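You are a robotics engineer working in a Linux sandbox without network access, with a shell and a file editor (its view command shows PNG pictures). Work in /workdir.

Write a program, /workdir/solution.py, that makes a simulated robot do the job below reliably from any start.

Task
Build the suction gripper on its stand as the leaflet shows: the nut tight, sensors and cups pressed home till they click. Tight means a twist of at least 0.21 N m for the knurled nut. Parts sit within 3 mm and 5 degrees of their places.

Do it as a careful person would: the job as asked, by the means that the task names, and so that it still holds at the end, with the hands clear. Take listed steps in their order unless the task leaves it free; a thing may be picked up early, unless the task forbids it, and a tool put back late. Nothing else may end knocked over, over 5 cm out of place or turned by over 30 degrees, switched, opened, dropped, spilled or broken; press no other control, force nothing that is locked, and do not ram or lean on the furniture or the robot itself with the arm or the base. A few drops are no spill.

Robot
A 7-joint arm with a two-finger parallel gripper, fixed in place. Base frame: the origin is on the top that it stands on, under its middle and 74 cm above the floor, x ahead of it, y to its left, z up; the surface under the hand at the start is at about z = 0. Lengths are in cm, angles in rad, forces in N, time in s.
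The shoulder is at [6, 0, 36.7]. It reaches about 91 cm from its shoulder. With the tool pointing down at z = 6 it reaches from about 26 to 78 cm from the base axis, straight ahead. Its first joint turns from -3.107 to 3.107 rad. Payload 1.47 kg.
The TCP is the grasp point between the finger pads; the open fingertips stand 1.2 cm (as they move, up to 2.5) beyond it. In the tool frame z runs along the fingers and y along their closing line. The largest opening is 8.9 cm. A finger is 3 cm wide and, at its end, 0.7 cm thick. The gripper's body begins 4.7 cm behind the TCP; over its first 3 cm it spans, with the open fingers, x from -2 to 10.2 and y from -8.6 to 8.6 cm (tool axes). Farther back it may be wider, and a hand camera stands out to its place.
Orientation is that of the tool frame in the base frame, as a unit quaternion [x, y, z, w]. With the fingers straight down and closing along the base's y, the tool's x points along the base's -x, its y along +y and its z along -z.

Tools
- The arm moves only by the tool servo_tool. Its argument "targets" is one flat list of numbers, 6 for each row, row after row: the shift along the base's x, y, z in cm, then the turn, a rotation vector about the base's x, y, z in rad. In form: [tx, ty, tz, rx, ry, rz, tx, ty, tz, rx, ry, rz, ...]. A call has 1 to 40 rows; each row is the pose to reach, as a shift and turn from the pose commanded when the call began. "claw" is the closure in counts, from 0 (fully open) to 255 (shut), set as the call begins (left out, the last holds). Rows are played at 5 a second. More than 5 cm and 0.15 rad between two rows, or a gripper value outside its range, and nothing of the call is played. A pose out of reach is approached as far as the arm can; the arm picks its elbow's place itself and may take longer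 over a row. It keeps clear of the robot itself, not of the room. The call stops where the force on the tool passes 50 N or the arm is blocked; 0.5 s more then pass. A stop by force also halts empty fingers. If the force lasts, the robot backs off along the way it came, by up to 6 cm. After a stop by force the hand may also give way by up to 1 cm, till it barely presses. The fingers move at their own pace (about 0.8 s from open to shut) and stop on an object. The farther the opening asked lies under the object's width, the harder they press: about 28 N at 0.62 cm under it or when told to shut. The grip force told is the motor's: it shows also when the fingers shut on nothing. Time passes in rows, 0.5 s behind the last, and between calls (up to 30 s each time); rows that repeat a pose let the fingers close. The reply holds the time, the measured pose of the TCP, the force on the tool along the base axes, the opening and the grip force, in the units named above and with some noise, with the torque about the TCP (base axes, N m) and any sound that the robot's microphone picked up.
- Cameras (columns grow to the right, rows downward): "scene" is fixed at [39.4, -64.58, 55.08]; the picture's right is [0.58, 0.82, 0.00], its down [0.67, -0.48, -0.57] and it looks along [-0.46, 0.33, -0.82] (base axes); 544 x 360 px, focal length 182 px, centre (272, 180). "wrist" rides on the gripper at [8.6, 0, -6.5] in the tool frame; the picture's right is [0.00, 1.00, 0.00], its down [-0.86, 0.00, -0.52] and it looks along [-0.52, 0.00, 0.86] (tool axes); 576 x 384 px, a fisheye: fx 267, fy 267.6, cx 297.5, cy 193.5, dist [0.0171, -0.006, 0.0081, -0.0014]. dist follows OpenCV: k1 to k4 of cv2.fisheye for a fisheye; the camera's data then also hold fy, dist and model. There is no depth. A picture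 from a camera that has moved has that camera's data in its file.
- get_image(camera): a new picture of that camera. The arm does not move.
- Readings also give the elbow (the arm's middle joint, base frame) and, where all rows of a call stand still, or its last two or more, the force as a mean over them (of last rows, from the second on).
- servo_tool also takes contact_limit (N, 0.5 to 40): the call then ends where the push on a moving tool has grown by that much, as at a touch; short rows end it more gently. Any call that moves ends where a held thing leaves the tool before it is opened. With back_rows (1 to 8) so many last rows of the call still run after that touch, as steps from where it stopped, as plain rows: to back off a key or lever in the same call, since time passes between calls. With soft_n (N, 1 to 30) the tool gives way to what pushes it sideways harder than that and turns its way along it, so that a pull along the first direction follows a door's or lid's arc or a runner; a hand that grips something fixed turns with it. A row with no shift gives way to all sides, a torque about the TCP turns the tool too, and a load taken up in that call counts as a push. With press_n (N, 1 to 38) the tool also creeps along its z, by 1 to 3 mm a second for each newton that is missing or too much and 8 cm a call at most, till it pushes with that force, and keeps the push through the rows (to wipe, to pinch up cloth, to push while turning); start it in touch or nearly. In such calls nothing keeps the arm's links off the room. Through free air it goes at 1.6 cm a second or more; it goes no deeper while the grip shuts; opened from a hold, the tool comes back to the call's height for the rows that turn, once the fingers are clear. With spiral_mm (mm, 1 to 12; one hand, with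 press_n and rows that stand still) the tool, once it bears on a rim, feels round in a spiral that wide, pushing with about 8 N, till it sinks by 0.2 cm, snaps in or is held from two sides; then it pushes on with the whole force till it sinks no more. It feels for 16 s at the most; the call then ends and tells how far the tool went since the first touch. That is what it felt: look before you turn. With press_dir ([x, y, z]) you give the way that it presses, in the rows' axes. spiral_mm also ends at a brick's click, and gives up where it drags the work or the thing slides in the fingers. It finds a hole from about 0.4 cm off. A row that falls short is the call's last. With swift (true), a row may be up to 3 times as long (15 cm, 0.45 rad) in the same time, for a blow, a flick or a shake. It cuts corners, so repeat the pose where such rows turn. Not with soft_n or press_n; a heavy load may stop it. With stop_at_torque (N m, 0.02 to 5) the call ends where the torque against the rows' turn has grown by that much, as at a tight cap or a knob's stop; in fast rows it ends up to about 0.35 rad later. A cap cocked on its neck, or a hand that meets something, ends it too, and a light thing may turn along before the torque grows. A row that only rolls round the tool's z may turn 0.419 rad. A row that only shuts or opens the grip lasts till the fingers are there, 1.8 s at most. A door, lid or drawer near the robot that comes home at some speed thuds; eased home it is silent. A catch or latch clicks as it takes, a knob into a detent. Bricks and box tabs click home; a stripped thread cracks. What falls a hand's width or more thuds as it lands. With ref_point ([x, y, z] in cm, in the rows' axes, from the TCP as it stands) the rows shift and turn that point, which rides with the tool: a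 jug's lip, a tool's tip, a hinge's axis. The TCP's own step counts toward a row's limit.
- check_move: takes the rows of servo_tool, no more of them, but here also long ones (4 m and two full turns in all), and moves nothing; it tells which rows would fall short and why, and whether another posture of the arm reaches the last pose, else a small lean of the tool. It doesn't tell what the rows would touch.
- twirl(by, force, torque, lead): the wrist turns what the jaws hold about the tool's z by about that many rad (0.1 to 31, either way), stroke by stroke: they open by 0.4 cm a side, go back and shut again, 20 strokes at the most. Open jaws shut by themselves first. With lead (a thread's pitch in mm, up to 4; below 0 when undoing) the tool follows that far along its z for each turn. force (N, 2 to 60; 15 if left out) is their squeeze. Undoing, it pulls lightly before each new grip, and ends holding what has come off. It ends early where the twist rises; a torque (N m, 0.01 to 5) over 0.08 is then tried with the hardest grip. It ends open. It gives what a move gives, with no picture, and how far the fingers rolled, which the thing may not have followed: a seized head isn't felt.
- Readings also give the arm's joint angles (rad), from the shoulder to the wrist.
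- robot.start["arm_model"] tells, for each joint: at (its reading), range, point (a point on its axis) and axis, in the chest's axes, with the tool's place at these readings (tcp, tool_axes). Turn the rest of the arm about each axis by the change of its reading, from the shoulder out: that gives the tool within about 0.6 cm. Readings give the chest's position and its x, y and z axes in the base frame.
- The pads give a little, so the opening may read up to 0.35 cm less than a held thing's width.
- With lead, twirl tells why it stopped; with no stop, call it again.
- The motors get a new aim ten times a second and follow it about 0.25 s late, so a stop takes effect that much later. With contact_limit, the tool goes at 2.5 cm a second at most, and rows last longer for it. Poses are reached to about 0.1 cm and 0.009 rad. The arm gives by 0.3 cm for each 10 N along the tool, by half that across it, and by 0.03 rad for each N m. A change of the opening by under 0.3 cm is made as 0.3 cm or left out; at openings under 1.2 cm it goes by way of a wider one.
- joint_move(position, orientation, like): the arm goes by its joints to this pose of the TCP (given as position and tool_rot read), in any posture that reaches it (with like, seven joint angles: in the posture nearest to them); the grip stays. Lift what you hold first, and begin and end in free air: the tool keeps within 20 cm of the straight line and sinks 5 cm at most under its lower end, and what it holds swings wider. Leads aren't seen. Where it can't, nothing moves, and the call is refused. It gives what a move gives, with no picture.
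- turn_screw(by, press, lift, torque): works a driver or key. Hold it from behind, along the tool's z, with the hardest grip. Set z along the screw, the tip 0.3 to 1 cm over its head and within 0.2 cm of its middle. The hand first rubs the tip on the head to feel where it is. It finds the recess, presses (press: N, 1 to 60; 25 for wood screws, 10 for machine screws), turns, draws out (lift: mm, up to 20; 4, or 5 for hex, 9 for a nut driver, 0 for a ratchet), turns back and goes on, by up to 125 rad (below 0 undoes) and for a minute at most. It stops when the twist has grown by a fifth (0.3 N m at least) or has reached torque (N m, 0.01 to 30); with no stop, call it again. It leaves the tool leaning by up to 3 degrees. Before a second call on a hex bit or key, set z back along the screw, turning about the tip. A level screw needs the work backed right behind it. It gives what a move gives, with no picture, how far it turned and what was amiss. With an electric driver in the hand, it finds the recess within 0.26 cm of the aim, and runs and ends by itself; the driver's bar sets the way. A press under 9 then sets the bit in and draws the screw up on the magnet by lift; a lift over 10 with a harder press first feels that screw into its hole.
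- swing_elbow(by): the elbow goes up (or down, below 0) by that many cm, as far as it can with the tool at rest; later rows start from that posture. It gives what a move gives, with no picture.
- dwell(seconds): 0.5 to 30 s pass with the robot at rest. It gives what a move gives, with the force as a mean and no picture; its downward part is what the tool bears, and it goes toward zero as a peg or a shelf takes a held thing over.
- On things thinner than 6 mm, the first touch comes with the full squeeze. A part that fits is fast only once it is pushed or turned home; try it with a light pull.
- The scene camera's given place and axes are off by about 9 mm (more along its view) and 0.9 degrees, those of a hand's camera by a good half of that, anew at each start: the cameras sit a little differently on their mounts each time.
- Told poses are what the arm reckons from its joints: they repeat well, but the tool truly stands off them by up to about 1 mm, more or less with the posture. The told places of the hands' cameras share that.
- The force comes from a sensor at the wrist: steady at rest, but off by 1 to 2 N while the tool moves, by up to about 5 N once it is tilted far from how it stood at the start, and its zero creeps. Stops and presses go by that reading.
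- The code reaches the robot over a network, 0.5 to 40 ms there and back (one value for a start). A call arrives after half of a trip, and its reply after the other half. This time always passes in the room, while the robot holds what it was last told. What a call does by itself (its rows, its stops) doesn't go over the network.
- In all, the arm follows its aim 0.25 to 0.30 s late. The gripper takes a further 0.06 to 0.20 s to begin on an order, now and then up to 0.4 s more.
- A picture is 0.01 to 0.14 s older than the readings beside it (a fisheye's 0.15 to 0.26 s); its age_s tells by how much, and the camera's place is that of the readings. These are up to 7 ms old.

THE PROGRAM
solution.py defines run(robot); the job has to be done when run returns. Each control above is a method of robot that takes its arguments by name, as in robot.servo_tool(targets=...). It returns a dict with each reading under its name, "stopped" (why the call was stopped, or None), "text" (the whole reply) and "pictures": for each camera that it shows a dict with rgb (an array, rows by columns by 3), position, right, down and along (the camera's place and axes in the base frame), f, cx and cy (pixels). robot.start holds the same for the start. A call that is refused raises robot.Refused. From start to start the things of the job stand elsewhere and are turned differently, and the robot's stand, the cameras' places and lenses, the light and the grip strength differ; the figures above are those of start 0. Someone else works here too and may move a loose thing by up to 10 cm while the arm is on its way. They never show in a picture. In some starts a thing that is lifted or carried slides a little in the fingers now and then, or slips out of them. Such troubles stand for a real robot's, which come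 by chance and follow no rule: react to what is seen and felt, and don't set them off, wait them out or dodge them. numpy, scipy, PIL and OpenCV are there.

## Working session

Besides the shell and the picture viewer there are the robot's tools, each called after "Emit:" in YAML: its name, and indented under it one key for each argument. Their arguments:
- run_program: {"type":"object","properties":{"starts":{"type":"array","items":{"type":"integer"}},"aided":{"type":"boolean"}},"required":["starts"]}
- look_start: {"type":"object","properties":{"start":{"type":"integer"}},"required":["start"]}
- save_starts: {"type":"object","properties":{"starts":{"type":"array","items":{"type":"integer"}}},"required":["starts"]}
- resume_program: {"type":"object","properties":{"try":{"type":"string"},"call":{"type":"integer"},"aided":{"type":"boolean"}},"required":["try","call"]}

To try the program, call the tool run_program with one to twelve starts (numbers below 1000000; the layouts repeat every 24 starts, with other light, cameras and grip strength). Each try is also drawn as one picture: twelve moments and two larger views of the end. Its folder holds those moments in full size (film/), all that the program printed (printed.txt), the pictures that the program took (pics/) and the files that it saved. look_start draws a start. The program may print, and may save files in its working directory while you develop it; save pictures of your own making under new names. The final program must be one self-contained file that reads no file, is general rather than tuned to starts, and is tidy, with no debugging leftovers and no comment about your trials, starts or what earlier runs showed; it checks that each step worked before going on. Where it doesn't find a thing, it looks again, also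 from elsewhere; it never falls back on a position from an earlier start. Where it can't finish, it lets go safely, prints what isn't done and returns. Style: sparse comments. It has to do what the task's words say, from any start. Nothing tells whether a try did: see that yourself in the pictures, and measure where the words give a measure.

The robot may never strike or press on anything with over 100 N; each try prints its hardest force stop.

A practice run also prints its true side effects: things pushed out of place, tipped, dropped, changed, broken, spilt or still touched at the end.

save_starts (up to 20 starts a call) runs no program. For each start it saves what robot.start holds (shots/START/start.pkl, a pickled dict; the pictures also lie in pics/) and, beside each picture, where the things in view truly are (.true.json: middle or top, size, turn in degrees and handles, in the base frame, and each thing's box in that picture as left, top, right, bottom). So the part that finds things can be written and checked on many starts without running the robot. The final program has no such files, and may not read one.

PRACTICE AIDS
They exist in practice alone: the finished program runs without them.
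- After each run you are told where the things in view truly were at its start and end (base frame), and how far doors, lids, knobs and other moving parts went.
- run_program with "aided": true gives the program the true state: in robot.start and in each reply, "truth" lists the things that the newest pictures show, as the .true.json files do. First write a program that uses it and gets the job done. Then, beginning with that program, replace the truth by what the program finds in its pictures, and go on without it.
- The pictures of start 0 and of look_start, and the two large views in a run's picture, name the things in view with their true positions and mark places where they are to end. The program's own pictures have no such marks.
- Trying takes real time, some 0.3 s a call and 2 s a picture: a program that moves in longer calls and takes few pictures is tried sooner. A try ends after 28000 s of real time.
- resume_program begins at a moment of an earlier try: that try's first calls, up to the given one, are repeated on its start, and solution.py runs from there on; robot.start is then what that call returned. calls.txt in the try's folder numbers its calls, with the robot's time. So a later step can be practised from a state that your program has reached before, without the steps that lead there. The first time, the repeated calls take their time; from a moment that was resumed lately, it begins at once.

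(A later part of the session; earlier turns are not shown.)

```bash
cd /workdir; cat src/50_arm.py src/40_world.py
```

```text
# ---------------------------------------------------------------- the arm

SHOULDER = np.array([6, 0, 36.7])
CAMERA = np.array([8.6, 0, -6.5])
OPEN = 8.89
CRUISE = 7.0
HIGH_CRUISE = 16.0


class Mishap(Exception):
    """A step did not go as planned; where is the place to look at first."""

    def __init__(self, text, where=None):
        super().__init__(text)
        self.where = where


def pitched(at, turn, pitch=0.0):
    """The tool pointing down with its camera toward the heading turn, then swung toward that side by pitch."""
    return pose(at, turn * Z) @ pose(turn=-pitch * Y) @ pose(turn=np.pi * X)


def azimuth(point):
    return heading(point[:3] - SHOULDER)


def drawn_in(tool):
    """A pose high up and near the base, on the same side of it."""
    turn = azimuth(tool[:, 3])
    return pitched(SHOULDER + (36 * np.cos(turn), 36 * np.sin(turn), -7), turn)


def apart(A, B):
    return np.linalg.norm((A - B)[:3, 3]) + 10 * np.linalg.norm(turn_between(A, B))


class Chain:
    """The arm's kinematics, with the elbow kept up."""

    def __init__(self, start):
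        model, axes = start['arm_model'], np.array(start['chest axes'])
        chest = from_axes(start['chest position'], axes[0], axes[2])
        self.at, self.range = np.array(model['at']), np.array(model['range'])
        self.points, self.axes = apply(chest, model['point']), unit(np.array(model['axis']) @ chest[:3, :3].T)
        self.home = chest @ from_axes(model['tcp'], model['tool_axes'][0], model['tool_axes'][2])
        self.barred = []

    def forward(self, q):
        T, points, axes = np.eye(4), [], []
        for point, axis, turn in zip(self.points, self.axes, q - self.at):
            points.append(apply(T, point))
            axes.append(T[:3, :3] @ axis)
            step = pose(turn=turn * axis)
            step[:3, 3] = point - step[:3, :3] @ point
            T = T @ step
        return T @ self.home, np.array(points), np.array(axes)

    def links(self, q):
        """Points along the forearm and the wrist."""
        tool, points, _ = self.forward(q)
        return np.vstack([np.linspace(points[3], points[4], 5), apply(tool, -24 * Z)])

    def inverse(self, goal, seed=None):
        """Joint angles for a pose, or None where it is out of easy reach or like one that the hand could not get to."""
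        wrist = apply(goal, -24.7 * Z)
        if not 14 < np.linalg.norm(wrist - SHOULDER) < 72 or any(apart(goal, T) < 3 for T in self.barred):
            return None
        if seed is None:
            a = azimuth(wrist)
            found = [self.inverse(goal, [a, 0.3, 0, 1.9, 0, bend, wrap(a - heading(goal[:3, 0]))]) for bend in (0.9, -0.5)]
            return min((q for q in found if q is not None), key=lambda q: abs(q[4]), default=None)
        q, free = np.array(seed, float), [0, 1, 3, 4, 5, 6]
        for _ in range(25):
            tool, points, axes = self.forward(q)
            error = np.r_[goal[:3, 3] - tool[:3, 3], 30 * cv2.Rodrigues(goal[:3, :3] @ tool[:3, :3].T)[0].ravel()]
            if np.linalg.norm(error) < 0.1:
                q[6] = wrap(q[6])
                inside = (q > self.range[:, 0]).all() and (q < self.range[:, 1]).all()
                easy = abs(q[6]) < 2.6 and abs(q[4]) < 2.0 and np.linalg.norm(points[4] - SHOULDER) < 63.8
                return q if inside and easy else None
            J = np.vstack([np.cross(axes, tool[:3, 3] - points).T, 30 * axes.T])[:, free]
            step = np.linalg.solve(J.T @ J + 2 * np.eye(6), J.T @ error)
            q[free] += step * min(1, 0.5 / abs(step).max())
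        return None


class Arm:
    """Moves the hand and keeps track of what it holds."""

    def __init__(self, robot, world):
        self.robot, self.world, self.chain = robot, world, Chain(robot.start)
        self.mount, self.gains = np.eye(4), white_balance(robot.start['pictures']['wrist'])
        self.held = self.hold = None
        self.clicks, self.cruise = 0, CRUISE
        self.note(robot.start)

    def note(self, reply):
        self.tool = pose(reply['position'], Rotation.from_quat(reply['tool_rot']).as_rotvec())
        self.width, self.q = reply['width'], np.array(reply['joint angles'])
        self.force, self.stopped = np.array(reply['ft_force']), reply['stopped']
        self.clicks += any(line.startswith('heard') and ('snap' in line or 'click' in line)
                           for line in reply['text'].splitlines())
        debug_reply(self, reply)  # DEBUG
        if self.held:
            self.held.T = self.tool @ self.hold
            if self.width < 0.4 or 'left the tool' in (self.stopped or ''):
                part, self.held = self.held, None
                raise Mishap(f'the {part.kind} slipped out', part.centre)

    def look(self):
        return View(self.robot.get_image(camera='wrist')['pictures']['wrist'], self.tool, self.width, self.mount,
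                    self.gains)

    def shift(self, by, turn=(0, 0, 0), step=3.0, rest=0, **options):
        count = int(np.ceil(max(np.linalg.norm(by) / step, np.linalg.norm(turn) / 0.12, 1)))
        count = min(count, 40 - rest)
        rows = np.outer(np.minimum(np.arange(1, count + rest + 1) / count, 1), np.r_[by, turn])
        self.note(self.robot.servo_tool(targets=rows.ravel().tolist(), **options))

    def line(self, goal, **options):
        self.shift(goal[:3, 3] - self.tool[:3, 3], turn_between(self.tool, goal), **options)

    def off(self, goal):
        return apart(self.tool, goal)

    def set_width(self, width):
        self.shift(0 * Z, claw=int(np.clip(round((OPEN - width) / OPEN * 255), 0, 255)))

    def gap(self, tool, q=None, width=None):
        load = self.held and Body(self.held.kind, tool @ self.hold)
        links = () if q is None else self.chain.links(q)
        return self.world.clearance(tool, width or self.width, links, load, [self.held])

    def lowest(self, tool):
        points = hand_shape(round(self.width, 1)).skin
        if self.held:
            points = np.vstack([points, apply(self.hold, self.held.shape.skin)])
        return apply(tool, points)[:, 2].min()

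    def raised(self, tool, q, level):
        """The pose lifted till its lowest point is at a level, and moved toward easy reach where need be."""
        rise = level - self.lowest(tool)
        if rise < 0.2:
            return tool, q
        out = (tool[:3, 3] - SHOULDER) * (1, 1, 0)
        for slide in (0, 3, 6, 10):
            T = shifted(tool, rise * Z + unit(out) * slide * np.sign(45 - np.linalg.norm(out)))
            for found in (self.chain.inverse(T, seed) for seed in (q, None)):
                if found is not None:
                    return T, found
        return tool, q

    def route(self, goal, q):
        """The lowest clear way up, across by the joints, and down: its two corners and their joint angles, or None."""
        routes = []
        for level in (0, 9, 12, 16, 20, 25, 30)[4 * (self.cruise > CRUISE):]:
            (a, qa), (b, qb) = self.raised(self.tool, self.q, level), self.raised(goal, q, level)
            count = int(abs(qb - qa) @ (30, 30, 20, 20, 10, 10, 5)) + 2
            gaps = [self.gap(shifted(T, f * (U - T)[:3, 3])) + 1 for T, U in ((self.tool, a), (goal, b))
                    for f in (0.25, 0.5, 0.75) if T is not U]
            for between in np.linspace(qa, qb, count)[1:-1]:
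                T = self.chain.forward(between)[0]
                gaps.append(min(self.gap(T, between), self.lowest(T) - self.cruise + 2.5))
                if gaps[-1] < 0.3:
                    break
            routes.append((min(gaps, default=2.5), a, b, qa, qb))
            if routes[-1][0] > 1.5:
                break
        gap, *corners = max(routes, key=lambda r: r[0])
        return corners if gap >= 0.3 else None

    def travel(self, goal, detour=True):
        q = self.chain.inverse(goal)
        if q is None:
            raise Mishap('a place is out of reach')
        route = self.route(goal, q)
        if detour and not route:
            say('   detour', self.q.round(2), fmt(self.tool), fmt(goal))  # DEBUG
            for T in (self.tool, goal):
                self.travel(drawn_in(T), False)
            route = self.route(goal, q)
        if not route:
            self.chain.barred.append(goal)
            raise Mishap('there is no clear way')
        a, b, qa, qb = route
        if self.off(a) > 0.3:
            self.line(a)
        self.swing(qa, qb)
        if self.off(b) < 2 or self.change_posture(goal, q):
            self.line(goal, rest=2)
        say('   posture', (self.q - q).round(2), q.round(2)) if abs(self.q - q).max() > 0.9 else 0  # DEBUG
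        if self.off(goal) > 0.6:
            self.chain.barred.append(goal)
            raise Mishap('the arm did not get there')

    def swing(self, start, q):
        """Leads the tool along the path that an even turning of the joints would give it."""
        def path(count):
            return [self.chain.forward(between)[0] for between in np.linspace(start, q, count + 1)]

        poses = path(20)
        pace = max(max(np.linalg.norm((A - B)[:3, 3]) / 3.8, np.linalg.norm(turn_between(A, B)) / 0.125)
                   for A, B in zip(poses, poses[1:]))
        poses = path(int(20 * pace) + 1)[1:]
        for leg in (poses[k:k + 22] for k in range(0, len(poses), 22)):
            rows = [np.r_[(T - self.tool)[:3, 3], turn_between(self.tool, T)] for T in leg]
            self.note(self.robot.servo_tool(targets=np.ravel(rows).tolist()))
            if 'force' in (self.stopped or ''):
                raise Mishap('the hand has met something', self.tool[:3, 3])
            if self.off(leg[-1]) > 1.2:
                return
        elbow, wanted = (self.chain.forward(angles)[1][3] for angles in (self.q, q))
        if np.linalg.norm(elbow - wanted) > 5:
            was, t = self.tool, self.robot.t  # DEBUG
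            self.note(self.robot.swing_elbow(by=10))
            say('   elbow', (elbow - wanted).round(1), (self.chain.forward(self.q)[1][3] - wanted).round(1), round(self.off(was), 2), round(self.robot.t - t, 1))  # DEBUG

    def change_posture(self, goal, q):
        """Lets the arm find its own way to a place high above the goal; tells whether it did."""
        say('   change posture', self.q.round(2), q.round(2), fmt(self.tool), fmt(goal))  # DEBUG
        self.line(self.raised(self.tool, self.q, 28)[0])
        nearer = shifted(self.tool, 8 * Z - 8 * unit((self.tool[:3, 3] - SHOULDER) * (1, 1, 0)))
        if self.lowest(self.tool) < 22 and self.gap(nearer) > 1.5:
            self.line(nearer)
        goal, q = self.raised(goal, q, 28)
        try:
            if min(self.lowest(self.tool), self.lowest(goal)) > 20:
                self.note(self.robot.joint_move(position=goal[:3, 3].tolist(), like=q.tolist(),
                                                orientation=Rotation.from_matrix(goal[:3, :3]).as_quat().tolist()))
        except self.robot.Refused:
            return False
        return self.off(goal) < 2

    def creep(self, goal, limit=4.0, step=0.5):
        """Goes straight to a pose till it is held up twice at one place; tells how far short of it the hand ends."""
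        short = np.inf
        for _ in range(5):
            self.line(goal, step=step, contact_limit=limit)
            before, short = short, np.linalg.norm(goal[:3, 3] - self.tool[:3, 3])
            if not self.stopped or self.off(goal) < 0.35 or short > before - 0.12:
                break
        return short

    def look_at(self, point, distance, turn=0.0, pitches=(0.35, 0.0, 0.7)):
        """A list of one picture of a point, from that far and turned about as asked; empty where it can't."""
        ray = np.array([-np.sin(0.35), 0, np.cos(0.35)])
        for back, aside, pitch in itertools.product((0, 5), (0, 0.7, -0.7, 1.4, -1.4, 2.2, -2.2), pitches):
            T = pitched(point, azimuth(point) + turn + aside, pitch) @ pose(-CAMERA - (distance + back) * ray)
            q = self.chain.inverse(T)
            if q is not None and q[3] < 3 and self.gap(T, q) > 2 and self.lowest(T) > self.cruise:
                try:
                    self.travel(T)
                    return [self.look()]
                except Mishap as mishap:
                    print(f'{mishap}; looking from elsewhere')
        return []


# ---------------------------------------------------------------- the work place

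COUNTS = {'carrier': 1, 'guide': 1, 'stem': 4, 'sensor': 2, 'cup': 4, 'nut': 1}
FRAMES = ('carrier', 'guide')
# The least share of its outline that must show for a part to count as seen.
PLAIN = {'carrier': 0.35, 'guide': 0.35, 'stem': 0.27, 'sensor': 0.38, 'cup': 0.45, 'nut': 0.38}
LINK_RADIUS = 6.0


class World:
    """What is known of the table and the things on it."""

    def __init__(self):
        self.plinth = Body('plinth', np.eye(4))
        self.stand = self.holder = self.leaflet = self.table = self.bare = None
        self.walls, self.loose, self.ghosts, self.planned, self.mounted = [], [], [], [], {}

    @property
    def things(self):
        return [b for b in (self.plinth, self.stand, self.holder, self.leaflet) if b] + self.parts

    @property
    def parts(self):
        return [*self.mounted.values(), *self.loose]

    def lacking(self, kind):
        return COUNTS[kind] - sum(b.kind == kind for b in self.parts)

    def floor(self, P, below):
        """The height of the highest surface, up to below, that a part at each point would rest on."""
        flat, top = P.reshape(-1, 3) * (1, 1, 0), np.zeros(P.size // 3)
        for body in self.things:
            if body.kind in ('stand', 'holder', *FRAMES) and tilt(body) < 0.1:
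                wide = body.shape.half[:, 0] > 1.15
                for z in set((body.shape.mid + body.shape.half)[wide, 2] + body.T[2, 3]):
                    i, d = body.near(flat + (z - 0.15) * Z, 0)
                    i = i[(d.min(1) < 0) & (z < below)]
                    top[i] = np.maximum(top[i], z)
        return top.reshape(P.shape[:-1])

    def find_bounds(self, views):
        """The leaflet, the bare table, and walls at its back and far end."""
        frame = self.stand.T
        self.leaflet = find_leaflet(frame, views)
        self.table = Map(frame, (-70, 80), (-60, 50), 1.0, views)
        bare = cv2.morphologyEx(np.uint8(self.table.layer(SOLID, 0, 1) < 0.35), cv2.MORPH_OPEN, np.ones((3, 3)))
        labels = ndimage.label(bare)[0]
        self.bare = labels == np.bincount(labels[labels > 0], minlength=1).argmax()
        x, y = self.table.x[self.bare], self.table.y[self.bare]
        self.extent = min(x.min(), -45), max(x.max(), 45), min(y.min(), -25), max(y.max(), 27)
        self.walls = [Body('wall', frame @ pose(self.extent[1] * X)),
                      Body('wall', frame @ pose(self.extent[3] * Y, np.pi / 2 * Z))]

    def find_frames(self, views):
        def value(frame):
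            x, y, _ = apply(inv(self.stand.T), frame.centre)
            on_table = min(np.subtract((x, x, y, y), self.extent) * (1, -1, 1, -1)) > 4
            return (self.trust(frame) + min(bedding(frame, self.things) + 0.45, 0)) * on_table

        grid = Map(self.stand.T, self.extent[:2], self.extent[2:], 0.5, views, self.things)
        if not self.holder:
            holder = find_flat('holder', grid, LIGHT, HOLDER_TOP, self.things)
            self.holder = holder if holder and merit(holder) > 0.3 else None
        for kind, tone, z in (('guide', SCARLET, 0.8), ('carrier', LIGHT, 1.0)):
            if not self.lacking(kind):
                continue
            frame = find_flat(kind, grid, tone, z, self.things, 4)
            if not frame or value(frame) < 0.6:
                cover = [b for b in self.things if b.kind in ('plinth', 'leaflet') or (tone == LIGHT and b.kind not in COUNTS)]
                space = Map(self.stand.T, *np.add(self.extent, (2, -2, 2, -2)).reshape(2, 2), 0.6, views, cover, 0)
                askew = max(find_askew(kind, space, tone, self.things), key=value)
                frame = askew if not frame or value(askew) > value(frame) + 0.1 else frame
            frame = max(frame, turned_over(frame, views, self.things), key=merit)
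            if kind == 'guide':
                frame = face_checked(frame, views, self.things)
            if value(frame) > PLAIN[kind]:
                self.loose.append(frame)

    def find_seated(self, kind, seat, views):
        """Finds a part that has come to rest in a seat, on its rim or half in it."""
        starts = [shifted(seat, z * Z) for z in (0, 0.4, 0.8)]
        if kind in ('stem', 'sensor'):
            starts += [seat @ pose(0.8 * Z, lean) @ pose(-0.5 * Z) for lean in ring(0.18, n=8)]
        elif kind == 'nut':
            starts.append(seat @ pose(SHAPES[kind].hi[2] * Z, np.pi * X))
        found = max((fit(Body(kind, T), nearest_views(views, seat[:3, 3], 4), self.things,
                         (0.15, 0.15, 0.15, 0.03, 0.03, 0), (4, 3, 2, 2)) for T in starts), key=merit)
        if self.trust(found) > PLAIN[kind] + 0.08:
            self.loose.append(found)

    def find_small(self, views, below=2.0):
        """Finds the small parts that are lacking, on surfaces up to a height."""
        x0, x1, y0, y1 = np.add(self.extent, (4, -4, 2, -4)) if below < 3 else (-9, 9, -8, 8)
        cover = [b for b in self.things if b.kind not in LOOKS] if below < 3 else ()
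        grid = Map(self.stand.T, (x0, x1), (y0, y1), 0.3, views, cover)
        floor = self.floor(grid.points, below)
        card = apply(inv(self.leaflet.T), grid.points)
        allowed = (abs(card[..., 0]) > 22) | (card[..., 1] < -0.4)
        for kind in filter(self.lacking, LOOKS):
            seeds = []
            for tone, pattern, z in clues(kind):
                peaks = [T[:3, 3] for _, T in grid.peaks(grid.layer(tone, floor + z), pattern, 2.5, [0], 30, 1.5, allowed)]
                peaks = [at + self.floor(at, below) * Z for at in peaks]
                seeds += enumerate(at for at in peaks if self.is_free(at + z * Z, 0.5))
            found, tried = [], []
            for _, at in sorted(seeds, key=lambda seed: seed[0]):
                if all(np.linalg.norm(at - p) > 1.2 for p in tried) and len(tried) < self.lacking(kind) + 9:
                    tried.append(at)
                    part = best_rest(kind, at, views, self.things)
                    self.tried = getattr(self, 'tried', []) + [part]  # DEBUG
                    if self.fits(part):
                        found = self.distinct(found + [part])
                    if sum(self.trust(b) > PLAIN[kind] + 0.14 for b in found) >= self.lacking(kind):
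                        break
            for part in found:
                if self.lacking(kind) and self.trust(part) > PLAIN[kind]:
                    self.loose.append(part)

    def has_left(self, body, views):
        """Whether the views plainly show that a thing is not at its place."""
        check = fit(Body(body.kind, body.T), nearest_views(views, body.centre, 4),
                    [b for b in self.things if b is not body], (0.2, 0.2, 0.02, 0, 0, 0.01), (3, 2))
        return check.seen > 45 and check.score < 0.2

    def confirms(self, part, views, afresh=False):
        """Fits a part to new views, if need be in any way that it can rest there; tells whether they show it."""
        others = [b for b in self.things if b is not part]
        spin = 0.1 if part.kind not in LOOKS or np.sin(tilt(part)) > 0.1 else 0
        rock = 0.02 * (part.kind in FRAMES and np.linalg.norm(part.T - settled(part)) + tilt(part) > 0.1)
        found = fit(Body(part.kind, part.T), views, others, (0.5, 0.5, 0.02 + 5 * rock, rock, rock, spin))
        if afresh and part.kind in LOOKS and merit(found) < PLAIN[part.kind] + 0.25:
            at = mark(part) * (1, 1, 0)
            found = max(found, best_rest(part.kind, at + self.floor(at, part.centre[2]) * Z, views, others), key=merit)
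        if part.kind == 'guide':
            found = face_checked(found, views, others)
        elif part.kind == 'nut':
            found = max(found, turned_over(found, views, others), key=merit)
        part.score, part.seen = found.score, found.seen
        if merit(found) > PLAIN[part.kind] + 0.12 * (not afresh):
            part.T = found.T
            return True
        return False

    def update(self, views, seats):
        """Forgets what the views show to have left, and finds what is lacking; seats are pairs of a kind and a pose."""
        def stays(body):
            near = nearest_views(views, body.centre, 4)
            return not near or self.confirms(body, near) or body.seen < 45

        if self.holder and self.has_left(self.holder, views):
            self.holder = None
        self.loose = list(filter(stays, self.loose))
        self.find_frames(views)
        if not self.lacking('guide') and not any(b.kind == 'guide' for b in self.mounted.values()):
            self.mounted = {step: b for step, b in self.mounted.items() if b.kind != 'stem' or not self.has_left(b, views)}
        for kind, seat in seats:
            if self.lacking(kind) and all(np.linalg.norm((b.T - seat)[:3, 3]) > 1.2 or b.kind != kind for b in self.loose):
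                self.find_seated(kind, seat, views)
        self.find_small(views)
        if any(map(self.lacking, LOOKS)):
            self.find_small(views, 11)

    def distinct(self, parts):
        best = []
        for part in sorted(parts, key=self.trust, reverse=True):
            if all(np.linalg.norm(mark(part) - mark(b)) > 1.4 for b in best):
                best.append(part)
        return best

    def fits(self, part):
        """Whether a part could lie there: in nothing else, and borne by something."""
        return -0.3 < bedding(part, self.things) < 0.4 and self.is_free(mark(part), 0.3)

    def trust(self, part):
        """Less where little of it shows, or where a closer look has found none before."""
        doubts = sum(b.kind == part.kind and np.linalg.norm(b.centre - part.centre) < 1.5 for b in self.ghosts)
        return part.score * part.seen / (part.seen + 30) - 0.15 * doubts

    def is_free(self, point, margin):
        return min(b.gap(point[None]) for b in self.things) > margin

    def is_bare(self, at, view, held):
        """Checks a place on the table, and strikes it off where something has been put there."""
        P = at + np.vstack([ring(r) for r in np.arange(0.5, 8 if held.kind in FRAMES else 4, 0.5)])
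        uv = view.project(P)[None]
        seen = view.inside(uv) * view.sample(view.unhidden([held]), uv)
        if (seen * view.sample(view.tones[SOLID], uv)).sum() < 12 + 0.05 * seen.sum():
            return True
        self.bare &= np.linalg.norm(self.table.points - at, axis=2) > 6
        return False

    def free_spots(self, part, count=4):
        """Places on the bare table, in easy reach and far from other things."""
        P = self.table.points.reshape(-1, 3)
        room = ndimage.distance_transform_edt(self.bare).ravel()
        for body in self.loose:
            if body is not part:
                i, d = body.near(P + 0.5 * Z, 10)
                room[i] = np.minimum(room[i], d.min(1))
        reach = np.linalg.norm((P - SHOULDER)[:, :2], axis=1)
        to_stand = np.linalg.norm(P - self.stand.T[:3, 3], axis=1)
        need = 7 if part.kind in FRAMES else 2.5
        value = (np.minimum(room - need, 5) - 0.4 * np.maximum(abs(reach - 50) - 5, 0) - 0.02 * to_stand
                 - 0.5 * np.maximum(17 + need - to_stand, 0) - 0.5 * np.maximum(self.table.y.ravel() - 3, 0))
        value[room < need + 1] = -99
        spots = []
        while len(spots) < count and value.max() > -99:
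            spots.append(P[value.argmax()] * (1, 1, 0))
            value[np.linalg.norm(P - spots[-1], axis=1) < 7] = -99
        return spots

    def clearance(self, tool, width, links=(), load=None, skip=()):
        """The least gap, up to 2.5, of the hand, the arm's links and a carried part from all else.

        Heights are known better than places, so what lies beneath counts as farther."""
        hand = Body('hand', tool, hand_shape(round(width, 1)))
        skin = apply(tool, hand.shape.skin)
        gap = min(2.5, (skin[:, 2] * np.where(hand.shape.skin[:, 2] > -3, 6, 0.7)).min())
        carried = None if load is None else apply(load.T, load.shape.skin) + 0.5 * Z
        for body in (b for b in self.things[::-1] + self.walls + self.planned if b not in skip):
            if gap < 0:
                break
            if body.kind not in COUNTS:
                gap = body.gap(skin + 0.3 * Z, gap if load is None else body.gap(carried, gap))
            elif np.linalg.norm(body.centre - tool[:3, 3]) < 40:
                points, lower = apply(body.T, body.shape.skin), Z * (body.kind in FRAMES)
                gap = hand.gap(points - 0.3 * lower, gap if load is None else load.gap(points - 0.5 * lower, gap))
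            if len(links) and body is not self.plinth:
                gap = min(body.gap(links, LINK_RADIUS + gap), links[:, 2].min()) - LINK_RADIUS
        return gap
```

```bash
cd /workdir; cat src/10_geometry.py; cat src/x_debug.py; cat tmp/c21.py tmp/c38.py tmp/drop.py tmp/ed.py
```

```text
"""Builds the suction gripper on its stand. Lengths are in cm, angles in rad, poses are 4 x 4."""
import copy
import itertools
from dataclasses import dataclass, replace
from functools import cached_property, lru_cache

import cv2
import numpy as np
from scipy import ndimage
from scipy.spatial.transform import Rotation

X, Y, Z = np.eye(3)


# ---------------------------------------------------------------- geometry

def unit(v):
    return v / (np.linalg.norm(v, axis=-1, keepdims=True) + 1e-12)


def wrap(a):
    return (a + np.pi) % (2 * np.pi) - np.pi


def heading(v):
    return np.arctan2(v[1], v[0])


def angle(a, b):
    return np.arccos(np.clip(unit(a) @ unit(b), -1, 1))


def pose(at=(0, 0, 0), turn=(0, 0, 0)):
    T = np.eye(4)
    T[:3, :3] = cv2.Rodrigues(np.array(turn, float))[0]
    T[:3, 3] = at
    return T


def from_axes(at, x, z):
    z = unit(np.asarray(z, float))
    y = unit(np.cross(z, x))
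    T = np.eye(4)
    T[:3] = np.column_stack([np.cross(y, z), y, z, at])
    return T


def inv(T):
    return np.linalg.inv(T)


def apply(T, P):
    return np.asarray(P, float) @ T[:3, :3].T + T[:3, 3]


def shifted(T, d):
    return pose(d) @ T


def turn_between(A, B):
    return Rotation.from_matrix(B[:3, :3] @ A[:3, :3].T).as_rotvec()


def ring(r, z=0.0, n=24, at=(0, 0)):
    a = (np.arange(n) + 0.5) * 2 * np.pi / n
    return np.column_stack([at[0] + r * np.cos(a), at[1] + r * np.sin(a), np.full(n, z)])


# ---------------------------------------------------------------- shapes

STEEL, DARK, RED, BRASS, WHITE, SLATE, AMBER = range(7)
# The mix of R, G and B in which each material stands out; steel can be lighter or darker than its ground.
CONTRAST = np.array([[0.6, 0.4, 0], [-0.33, -0.33, -0.34], [1, -0.5, -0.5], [0.5, 0.5, -1], [0.6, 0.4, 0],
                     [0, -0.3, -0.7], [0.4, 0.35, -0.75]])
# Materials in the same group differ little from each other.
GROUP = np.array([STEEL, DARK, RED, BRASS, STEEL, DARK, AMBER, -1])


def box(material, x, y, z):
    lo, hi = np.array([sorted(x), sorted(y), sorted(z)]).T
    return [[*(lo + hi) / 2, *(hi - lo) / 2, 0, 0, material]]


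def lathe(material, *profile, at=(0, 0)):
    return [[*at, (z0 + z1) / 2, (r0 + r1) / 2, (r0 + r1) / 2, (z1 - z0) / 2, 1, (r1 - r0) / (z1 - z0), material]
            for (r0, z0), (r1, z1) in zip(profile, profile[1:]) if z1 > z0]


def disc(material, r, z0, z1, at=(0, 0)):
    return lathe(material, (r, z0), (r, z1), at=at)


class Shape:
    """Boxes and upright cones, with round marks (x, y, z, radius, material) that face up, or down at z = 0.

    On a shiny shape the creases between two visible faces show as well as the outline."""

    def __init__(self, solids, marks=(), pitch=0.5, shiny=False):
        s = np.array(solids, float)
        self.mid, self.half, self.round, self.slope = s[:, :3], s[:, 3:6], s[:, 6] > 0, s[:, 7]
        self.material = s[:, 8].astype(int)
        self.marks, self.pitch, self.shiny = marks, pitch, shiny
        reach = self.half + np.outer(abs(self.slope) * self.half[:, 2], [1, 1, 0])
        self.lo, self.hi = (self.mid - reach).min(0), (self.mid + reach).max(0)
        self.centre = (self.lo + self.hi) / 2

    def distances(self, P):
        (x, y, z), (w, d, h) = P.T[..., None] - self.mid.T[:, None], self.half.T
        a, b, c = abs(x) - w, abs(y) - d, abs(z) - h
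        if self.round.any():
            a = np.where(self.round, np.sqrt(x * x + y * y) - w - self.slope * np.clip(z, -h, h), a)
            b = np.where(self.round, -99, b)
        outside = np.sqrt(np.maximum(a, 0) ** 2 + np.maximum(b, 0) ** 2 + np.maximum(c, 0) ** 2)
        return outside + np.minimum(np.maximum(np.maximum(a, b), c), 0)

    @lru_cache(256)
    def shells(self):
        """Points all over the surface of each solid."""
        out = []
        for mid, half, is_round, slope in zip(self.mid, self.half, self.round, self.slope):
            step = max(0.4, min(half.min(), 1.5), half.max() / 8)
            ticks = [np.linspace(-h, h, int(np.ceil(2 * h / step)) + 1) for h in half]
            if is_round:
                out.append(np.vstack([mid + ring(half[0] + slope * z, z, 12) for z in ticks[2]]))
            else:
                P = np.stack(np.meshgrid(*ticks), -1).reshape(-1, 3)
                out.append(mid + P[(abs(P) > half - 1e-6).any(1)])
        return out

    @cached_property
    def skin(self):
        return np.vstack(self.shells())

    @lru_cache(64)
    def creases(self):
        """Points on the sharp edges: rows of point, both faces' normals and material."""
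        rows = []
        for mid, half, is_round, slope, material in zip(self.mid, self.half, self.round, self.slope, self.material):
            if is_round:
                for s in (-1, 1):
                    r = half[0] + s * slope * half[2]
                    for n in ring(1, n=max(12, int(2 * np.pi * r / self.pitch))):
                        rows.append([*(mid + r * n + s * half[2] * Z), *(s * Z), *unit(n - slope * Z), material])
                continue
            for k, s, t in itertools.product(range(3), (-1, 1), (-1, 1)):
                along, a, b = np.roll(np.eye(3), -k, 0)
                n = max(1, int(2 * half[k] / self.pitch))
                for u in (np.arange(n) + 0.5) * 2 / n - 1:
                    rows.append([*(mid + half * (u * along + s * a + t * b)), *(s * a), *(t * b), material])
        return np.array(rows)

    def contour(self, eye):
        """Edges seen from eye: points, tangents, outward directions, materials, and the normals of inner ones."""
        c = self.creases()
        P, a, b = c[:, :3], c[:, 3:6], c[:, 6:9]
        facing = np.array([(unit(eye - P) * n).sum(1) for n in (a, b)])
        inner = (facing.min(0) > 0.2) & self.shiny
        rows = [np.column_stack([P, np.cross(a, b), a + b, c[:, 9], unit(a + b) * inner[:, None]])]
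        rows[0] = rows[0][(facing.prod(0) < 0) | inner]
        for i in np.flatnonzero(self.round):
            e, r, h, slope = eye - self.mid[i], self.half[i, 0], self.half[i, 2], self.slope[i]
            k = (r + slope * e[2]) / (np.hypot(e[0], e[1]) + 1e-9)
            count = max(1, int(2 * np.hypot(h, h * slope) / self.pitch))
            for side in (-1, 1) if abs(k) < 1 else ():
                t = heading(e) + side * np.arccos(k)
                n = np.array([np.cos(t), np.sin(t), 0])
                rows += [[*(self.mid[i] + (r + slope * z) * n + z * Z), *(Z + slope * n), *(n - slope * Z),
                          self.material[i], 0, 0, 0] for z in ((np.arange(count) + 0.5) * 2 / count - 1) * h]
        for x, y, z, r, material in self.marks:
            face = Z if z else -Z
            if unit(eye - (x, y, z)) @ face > 0.4:
                rows += [[*((x, y, z) + r * n), -n[1], n[0], 0, *n, material, *face] for n in ring(1, n=12)]
        rows = np.vstack(rows)
        P, tangent = rows[:, :3], unit(rows[:, 3:6])
        out = unit(np.cross(tangent, eye - P))
        out *= np.copysign(1, (out * rows[:, 6:9]).sum(1))[:, None]
        return P, tangent, out, rows[:, 9].astype(int), rows[:, 10:]


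def h_frame(material, thick):
    return (box(material, (-4.32, 4.32), (-1.79, 1.79), (0, thick))
            + box(material, (4.32, 6.68), (-5.48, 5.48), (0, thick))
            + box(material, (-6.68, -4.32), (-5.48, 5.48), (0, thick)))


CORNERS = [(x, y) for x in (-5.5, 5.5) for y in (-4.2, 4.2)]
GROMMETS = [(-5.5, 0), (5.5, 0)]
BLOCK_TOP = 6.2
HOLDER_TOP = 1.6
SHAPES = {
    'stand': Shape(box(SLATE, (-5.97, 5.97), (-4.49, 4.49), (0, 1)) + box(SLATE, (-8.18, 8.18), (-1.2, 1.2), (0, 0.5))
                   + disc(DARK, 2.45, 1, 3) + disc(STEEL, 3.6, 3, 3.7)
                   + box(STEEL, (-2.98, 2.98), (-1.88, 1.88), (3.7, BLOCK_TOP))
                   + box(STEEL, (-1.9, 1.9), (-3.1, -1.88), (4.3, 5.4)) + disc(STEEL, 0.4, BLOCK_TOP, 10.75),
                   [(x, 0, 0.8, 0.47, WHITE) for x in (-7.15, 7.15)]),
    'holder': Shape(box(DARK, (-10, 10), (-7.5, 7.5), (0, 0.4)) + box(WHITE, (-10, 10), (-7.5, 7.5), (0.4, HOLDER_TOP)),
                    pitch=1.0),
    'leaflet': Shape(box(WHITE, (-21, 21), (0, 29.7), (-0.3, 0)), pitch=1.5),
    'carrier': Shape(h_frame(STEEL, 1.0) + disc(STEEL, 1.1, 1.0, 2.4),
                     [(x, y, z, 0.44, DARK) for x, y in CORNERS for z in (0, 1)] + [(0, 0, z, 0.46, DARK) for z in (0, 2.4)]),
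    'guide': Shape(h_frame(RED, 0.8) + sum((disc(DARK, 1.05, 0.8, 1.03, at) for at in GROMMETS), []),
                   [(x, y, z, 0.47, DARK) for x, y in CORNERS + [(0, 0)] for z in (0, 0.8)]
                   + [(x, y, 0, 0.62, DARK) for x, y in GROMMETS]),
    'stem': Shape(disc(STEEL, 0.39, 0, 0.93) + disc(BRASS, 0.78, 0.93, 2.32) + disc(STEEL, 0.39, 2.32, 5.5)
                  + disc(STEEL, 0.27, 5.5, 6.28), pitch=0.2),
    'sensor': Shape(disc(STEEL, 0.58, 0, 1.2) + disc(STEEL, 0.93, 1.2, 1.45) + disc(AMBER, 0.69, 1.45, 3.93),
                    [(0, 0, 3.96, 0.38, STEEL)], pitch=0.2),
    'cup': Shape(lathe(DARK, (0.83, 0), (0.83, 1.0), (1.16, 1.32), (0.82, 1.68), (1.29, 2.13), (1.29, 2.19)),
                 [(0, 0, 2.1, 0.2, DARK)], pitch=0.2),
    'nut': Shape(disc(STEEL, 0.8, 0, 0.5) + disc(STEEL, 1.36, 0.5, 1.52),
                 [(0, 0, 1.52, 0.42, DARK), (0, 0, 0, 0.47, DARK)], pitch=0.2, shiny=True),
    'plinth': Shape(box(DARK, (-14.5, 14), (-9, 22), (7.3, 10)) + disc(DARK, 10, 0, 7.3)
                    + disc(WHITE, 7, 10, 45, (6, 0)) + disc(DARK, 4, 10, 90, (-11, 17))),
    'wall': Shape(box(WHITE, (0, 20), (-200, 200), (-10, 200))),
}


def tip_depth(width):
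    """How far the fingertips stand beyond the TCP; they move on an arc."""
    return np.sqrt(5.5 ** 2 - (width / 2 - 0.9) ** 2) - 3.0


@lru_cache(256)
def hand_shape(width, with_camera=True):
    g, tip = width / 2, tip_depth(width)
    solids = (box(DARK, (-2, 3.8), (-5.3, 5.3), (-7.7, -6.5)) + box(WHITE, (-3.8, 3.8), (-5.3, 5.3), (-16, -7.7))
              + box(WHITE, (-5, 5), (-5, 5), (-30, -16))
              + box(DARK, (-6.6, -3.8), (-2.5, 2.5), (-16, -9)) + box(DARK, (3.8, 8), (-0.9, 0.9), (-15, -9)))
    for s in (-1, 1):
        for outer, back, front in ((0.7, 1.9, 0), (1.3, 4.2, 1.9), (2.0, 5.6, 4.2), (3.3, 6.5, 5.6),
                                   (min(5.0, 8.7 - g), 10, 6.5)):
            solids += box(DARK, (-1.52, 1.52), (s * g, s * (g + outer)), (tip - back, tip - front))
    if with_camera:
        solids += box(DARK, (7, 10.3), (-1.9, 1.9), (-10.5, -5.3)) + box(DARK, (7, 11.9), (-1.9, 1.9), (-10.5, -7))
    return Shape(solids)


class Body:
    def __init__(self, kind, T, shape=None):
        self.kind, self.T, self.shape = kind, T, shape or SHAPES[kind]
        self.score, self.seen = 0.0, 0

    @property
    def centre(self):
        return apply(self.T, self.shape.centre)

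    @property
    def axis(self):
        return self.T[:3, 2]

    def near(self, P, within):
        """Indices of the points that may lie within that distance, and their distances to each solid."""
        q = (P - self.T[:3, 3]) @ self.T[:3, :3]
        x, y, z = (abs(q - self.shape.centre) < self.shape.hi - self.shape.centre + within).T
        i = np.flatnonzero(x & y & z)
        return i, self.shape.distances(q[i]) if len(i) else np.zeros((0, 1))

    def gap(self, P, within=2.5):
        return self.near(P, max(within, 0))[1].min(initial=within)

    def gap_to(self, other):
        return min(a.gap(apply(b.T, b.shape.skin)) for a, b in ((self, other), (other, self)))


import pickle, time, sys
np.set_printoptions(suppress=True, linewidth=200)
LOG = open('log.txt', 'w') if __name__ != '__main__' and 'NOLOG' not in globals() else None
_print = print
NOTES = []
def say(*a):
    _print(*a, file=LOG, flush=True)
def print(*a):
    say('##', *a)
    NOTES.append(' '.join(map(str, a))) if LOG else 0
NAMES = {'carrier frame':'carrier','guide frame':'guide','cup stem':'stem','suction cup':'cup','board sensor':'sensor','knurled nut':'nut','parts holder':'holder','leaflet':'leaflet'}
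def fmt(T): return f"{T[:3,3].round(2)} yaw {np.degrees(heading(T[:3,0])):.1f} tilt {np.degrees(angle(T[:3,2],Z)):.0f}"
class Spy:
    def __init__(s, robot):
        s.r, s.truth, s.seen, s.n, s.pics, s.t0, s.arm = robot, [], [], 0, 0, time.time(), None
    def __getattr__(s, k):
        f = getattr(s.r, k)
        if k in ('start', 'Refused'): return f
        def call(**kw):
            o = f(**kw); s.n += 1
            if k == 'get_image':
                s.truth = o.get('truth', []); s.seen += s.truth; s.pics += 1
                pickle.dump((o['pictures']['wrist'], s.arm.tool, s.arm.width, s.arm.mount, s.arm.gains, s.truth, state(s.arm)), open(f'v{s.n}.pkl', 'wb'))
            return o
        return call
def state(arm):
    w = arm.world; f = lambda b: b and (b.kind, b.T)
    return dict(stand=f(w.stand), holder=f(w.holder), leaflet=f(w.leaflet), loose=[f(b) for b in w.loose], mounted={k: f(b) for k, b in w.mounted.items()}, held=f(arm.held))
def debug_reply(arm, o):
    arm.robot.arm, arm.robot.t = arm, o['t']
    skip = ('t:','position','tool_rot','ft_force','torque','width','grasp_force','joint angles','elbow','chest position','chest axes','truth','mean force','joints allow','stops so far','arm_model')
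    extra = [l.replace("the force on the tool changed by as much as was asked; the commanded pose now lies on the row's line, as far along as the tool got", 'touch') for l in o['text'].split('\n') if not l.startswith(skip)]
    if extra and o['t'] > 0: say(f'     |{arm.robot.n}', o['t'], o['position'], 'F', o['ft_force'], 'w', o['width'], extra)
def truly(truth, part):
    c = [(np.linalg.norm(part.centre - t['centre']), k) for k, t in enumerate(truth) if NAMES.get(t['name']) == part.kind]
    if not c: return ''
    t = truth[min(c)[1]]
    return f"err {(part.centre - t['centre']).round(1)} T{t['tilt']}" + (f" Y{t['yaw']}" if part.kind in FRAMES else '')
def debug_part(b, part, tag):
    say(f'   {tag}@{b.robot.n} {fmt(part.T)} score {part.score:.2f} {part.seen}', truly(b.robot.truth, part))
def debug_hold(b, firm, slid, best):
    H = inv(b.arm.tool); f = lambda p: f'{((H @ p.T) - b.arm.hold)[:3, 3].round(2)} {np.degrees(turn_between(b.arm.hold, H @ p.T)).round(1)} {p.score:.2f} {p.seen}'
    say(f'   hold@{b.robot.n} w {b.arm.width} firm', f(firm), 'slid', f(slid), truly(b.robot.truth, firm), 'SLID' if best is not firm else '')
def debug_world(b, views):
    w = b.world
    say(f'world@{b.robot.n} stand', fmt(w.stand.T), 'mount', b.arm.mount[:3, 3].round(2), 'extent', np.round(w.extent), f'leaflet {w.leaflet.score:.2f}', 'lacking', [k for k in COUNTS if w.lacking(k)])
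    for p in w.loose + [w.holder] * bool(w.holder): say('   ', p.kind, fmt(p.T), f'{p.score:.2f} {p.seen}', truly(b.robot.seen[::-1], p))
    pickle.dump(([(v.data, v.tool) for v in views], b.robot.seen, b.robot.start), open(f'survey{b.searches}.pkl', 'wb')); b.robot.seen = []
def debug_end(b):
    _print(' | '.join(NOTES)[-600:], f'[{b.robot.n} calls, {b.robot.pics} pictures, {time.time() - b.robot.t0:.0f} s, cpu {time.process_time():.0f}]')
from crops import *
def world_at(run,n):
    p=pickle.load(open(f'/workdir/runs/{run}/v{n}.pkl','rb'));st=p[6]
    views,th=load(f'/workdir/runs/{run}/survey0.pkl')
    for v in views: v.T=v.told@p[3]
    w=World();B=lambda x:x and Body(*x)
    w.stand=B(st['stand']);w.find_bounds(views);w.holder=B(st['holder']);w.leaflet=B(st['leaflet'])
    w.loose=[B(x) for x in st['loose']];w.mounted={k:B(x) for k,x in st['mounted'].items()}
    return w,Planner(w,Chain(pickle.load(open(f'/workdir/runs/{run}/survey0.pkl','rb'))[2]))
if __name__=='__main__':
    w,pl=world_at('019_start21',84)
    cup=[b for b in w.loose if b.kind=='cup' and abs(b.centre[1]-30.8)<1][0]
    print(apply(inv(w.stand.T),cup.centre))
    for f in (pl.direct,pl.aside):
        t=time.time();g=f(cup);print(g and (g.cost,fmt(g.tool),g.opening),time.time()-t)
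    for g in pl.grasps(cup,True):
        print(fmt(inv(w.stand.T)@g.tool),round(g.cost,2),[round(w.clearance(g.tool,o,skip=[cup]),2) for o in (4.08,3.38)]) if abs(g.tool[:3,3]-g.point)[:2].max()<.01 else 0
from stub import *
for n in (339,369,434):
    w,pl=world_at('031_start38',n)
    g=[b for b in w.loose if b.kind=='guide'][0]; skin=apply(g.T,g.shape.skin)
    print(n,fmt(inv(w.stand.T)@g.T),[(b.kind,round(min(b.gap(skin),g.gap(apply(b.T,b.shape.skin))),2)) for b in w.things if b is not g and b.gap(skin)<1])
    t=time.time();d=pl.direct(g);a=pl.aside(g);print(d and d.cost,a and a.cost,time.time()-t)
    gs=list(pl.grasps(g));ok=[x for x in gs if w.clearance(x.tool,x.width+.8,skip=[g])>=.25]
    print(len(gs),len(ok),[(apply(inv(g.T),x.point).round(1).tolist(),round(x.cost,2)) for x in sorted(ok,key=lambda x:x.cost)[:5]])
ims=[crop(V('031_start38',n),(33,3,9),10,400) for n in (339,358,369)]
mont(ims,3,'/workdir/tmp/o.png')

_travel = Arm.travel
DROPS = {'rng': None}
def _insert(self, part, base, seat, inner=Builder.insert):
    if DROPS['rng'] is None:
        DROPS['rng'] = np.random.default_rng(int(abs(self.arm.mount[:3, 3] @ (1e4, 1e3, 1e5))))
        DROPS['kinds'] = set(DROPS['rng'].choice(KINDS, NDROP, replace=False))
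    rng, arm = DROPS['rng'], self.arm
    if part.kind in DROPS['kinds'] and (part.kind != 'stem' or self.world.lacking('stem') + len([b for b in self.world.loose if b.kind == 'stem']) < 2):
        DROPS['kinds'].remove(part.kind)
        hover = ENTRY[part.kind][0] + 2 + rng.uniform(1, 3)
        goal = shifted(self.planner.over(part, arm.hold, base.T @ seat, hover), hover * Z)
        at = apply(self.world.stand.T, (rng.uniform(-8, 8), rng.uniform(-8, 6), 0))
        goal[:2, 3] = at[:2]
        while arm.gap(goal) < 1.5: goal = shifted(goal, Z)
        arm.travel(goal)
        held, arm.held = arm.held, None
        arm.set_width(arm.width + 1)
        say('     | drop', arm.tool[:3, 3].round(1), apply(inv(self.world.stand.T), at).round(1))
        raise Mishap(f'the {part.kind} slipped out (test)', held.centre)
    return inner(self, part, base, seat)
Builder.insert = _insert
def sub(p,a,b):
    p='/workdir/src/'+p; s=open(p).read(); assert s.count(a)==1,(p,a,s.count(a)); open(p,'w').write(s.replace(a,b))
def between(p,a,b,new):
    p='/workdir/src/'+p; s=open(p).read(); assert s.count(a)==1,(p,a,s.count(a)); i=s.index(a); j=s.index(b,i) if b else len(s); open(p,'w').write(s[:i]+new+s[j:])
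```

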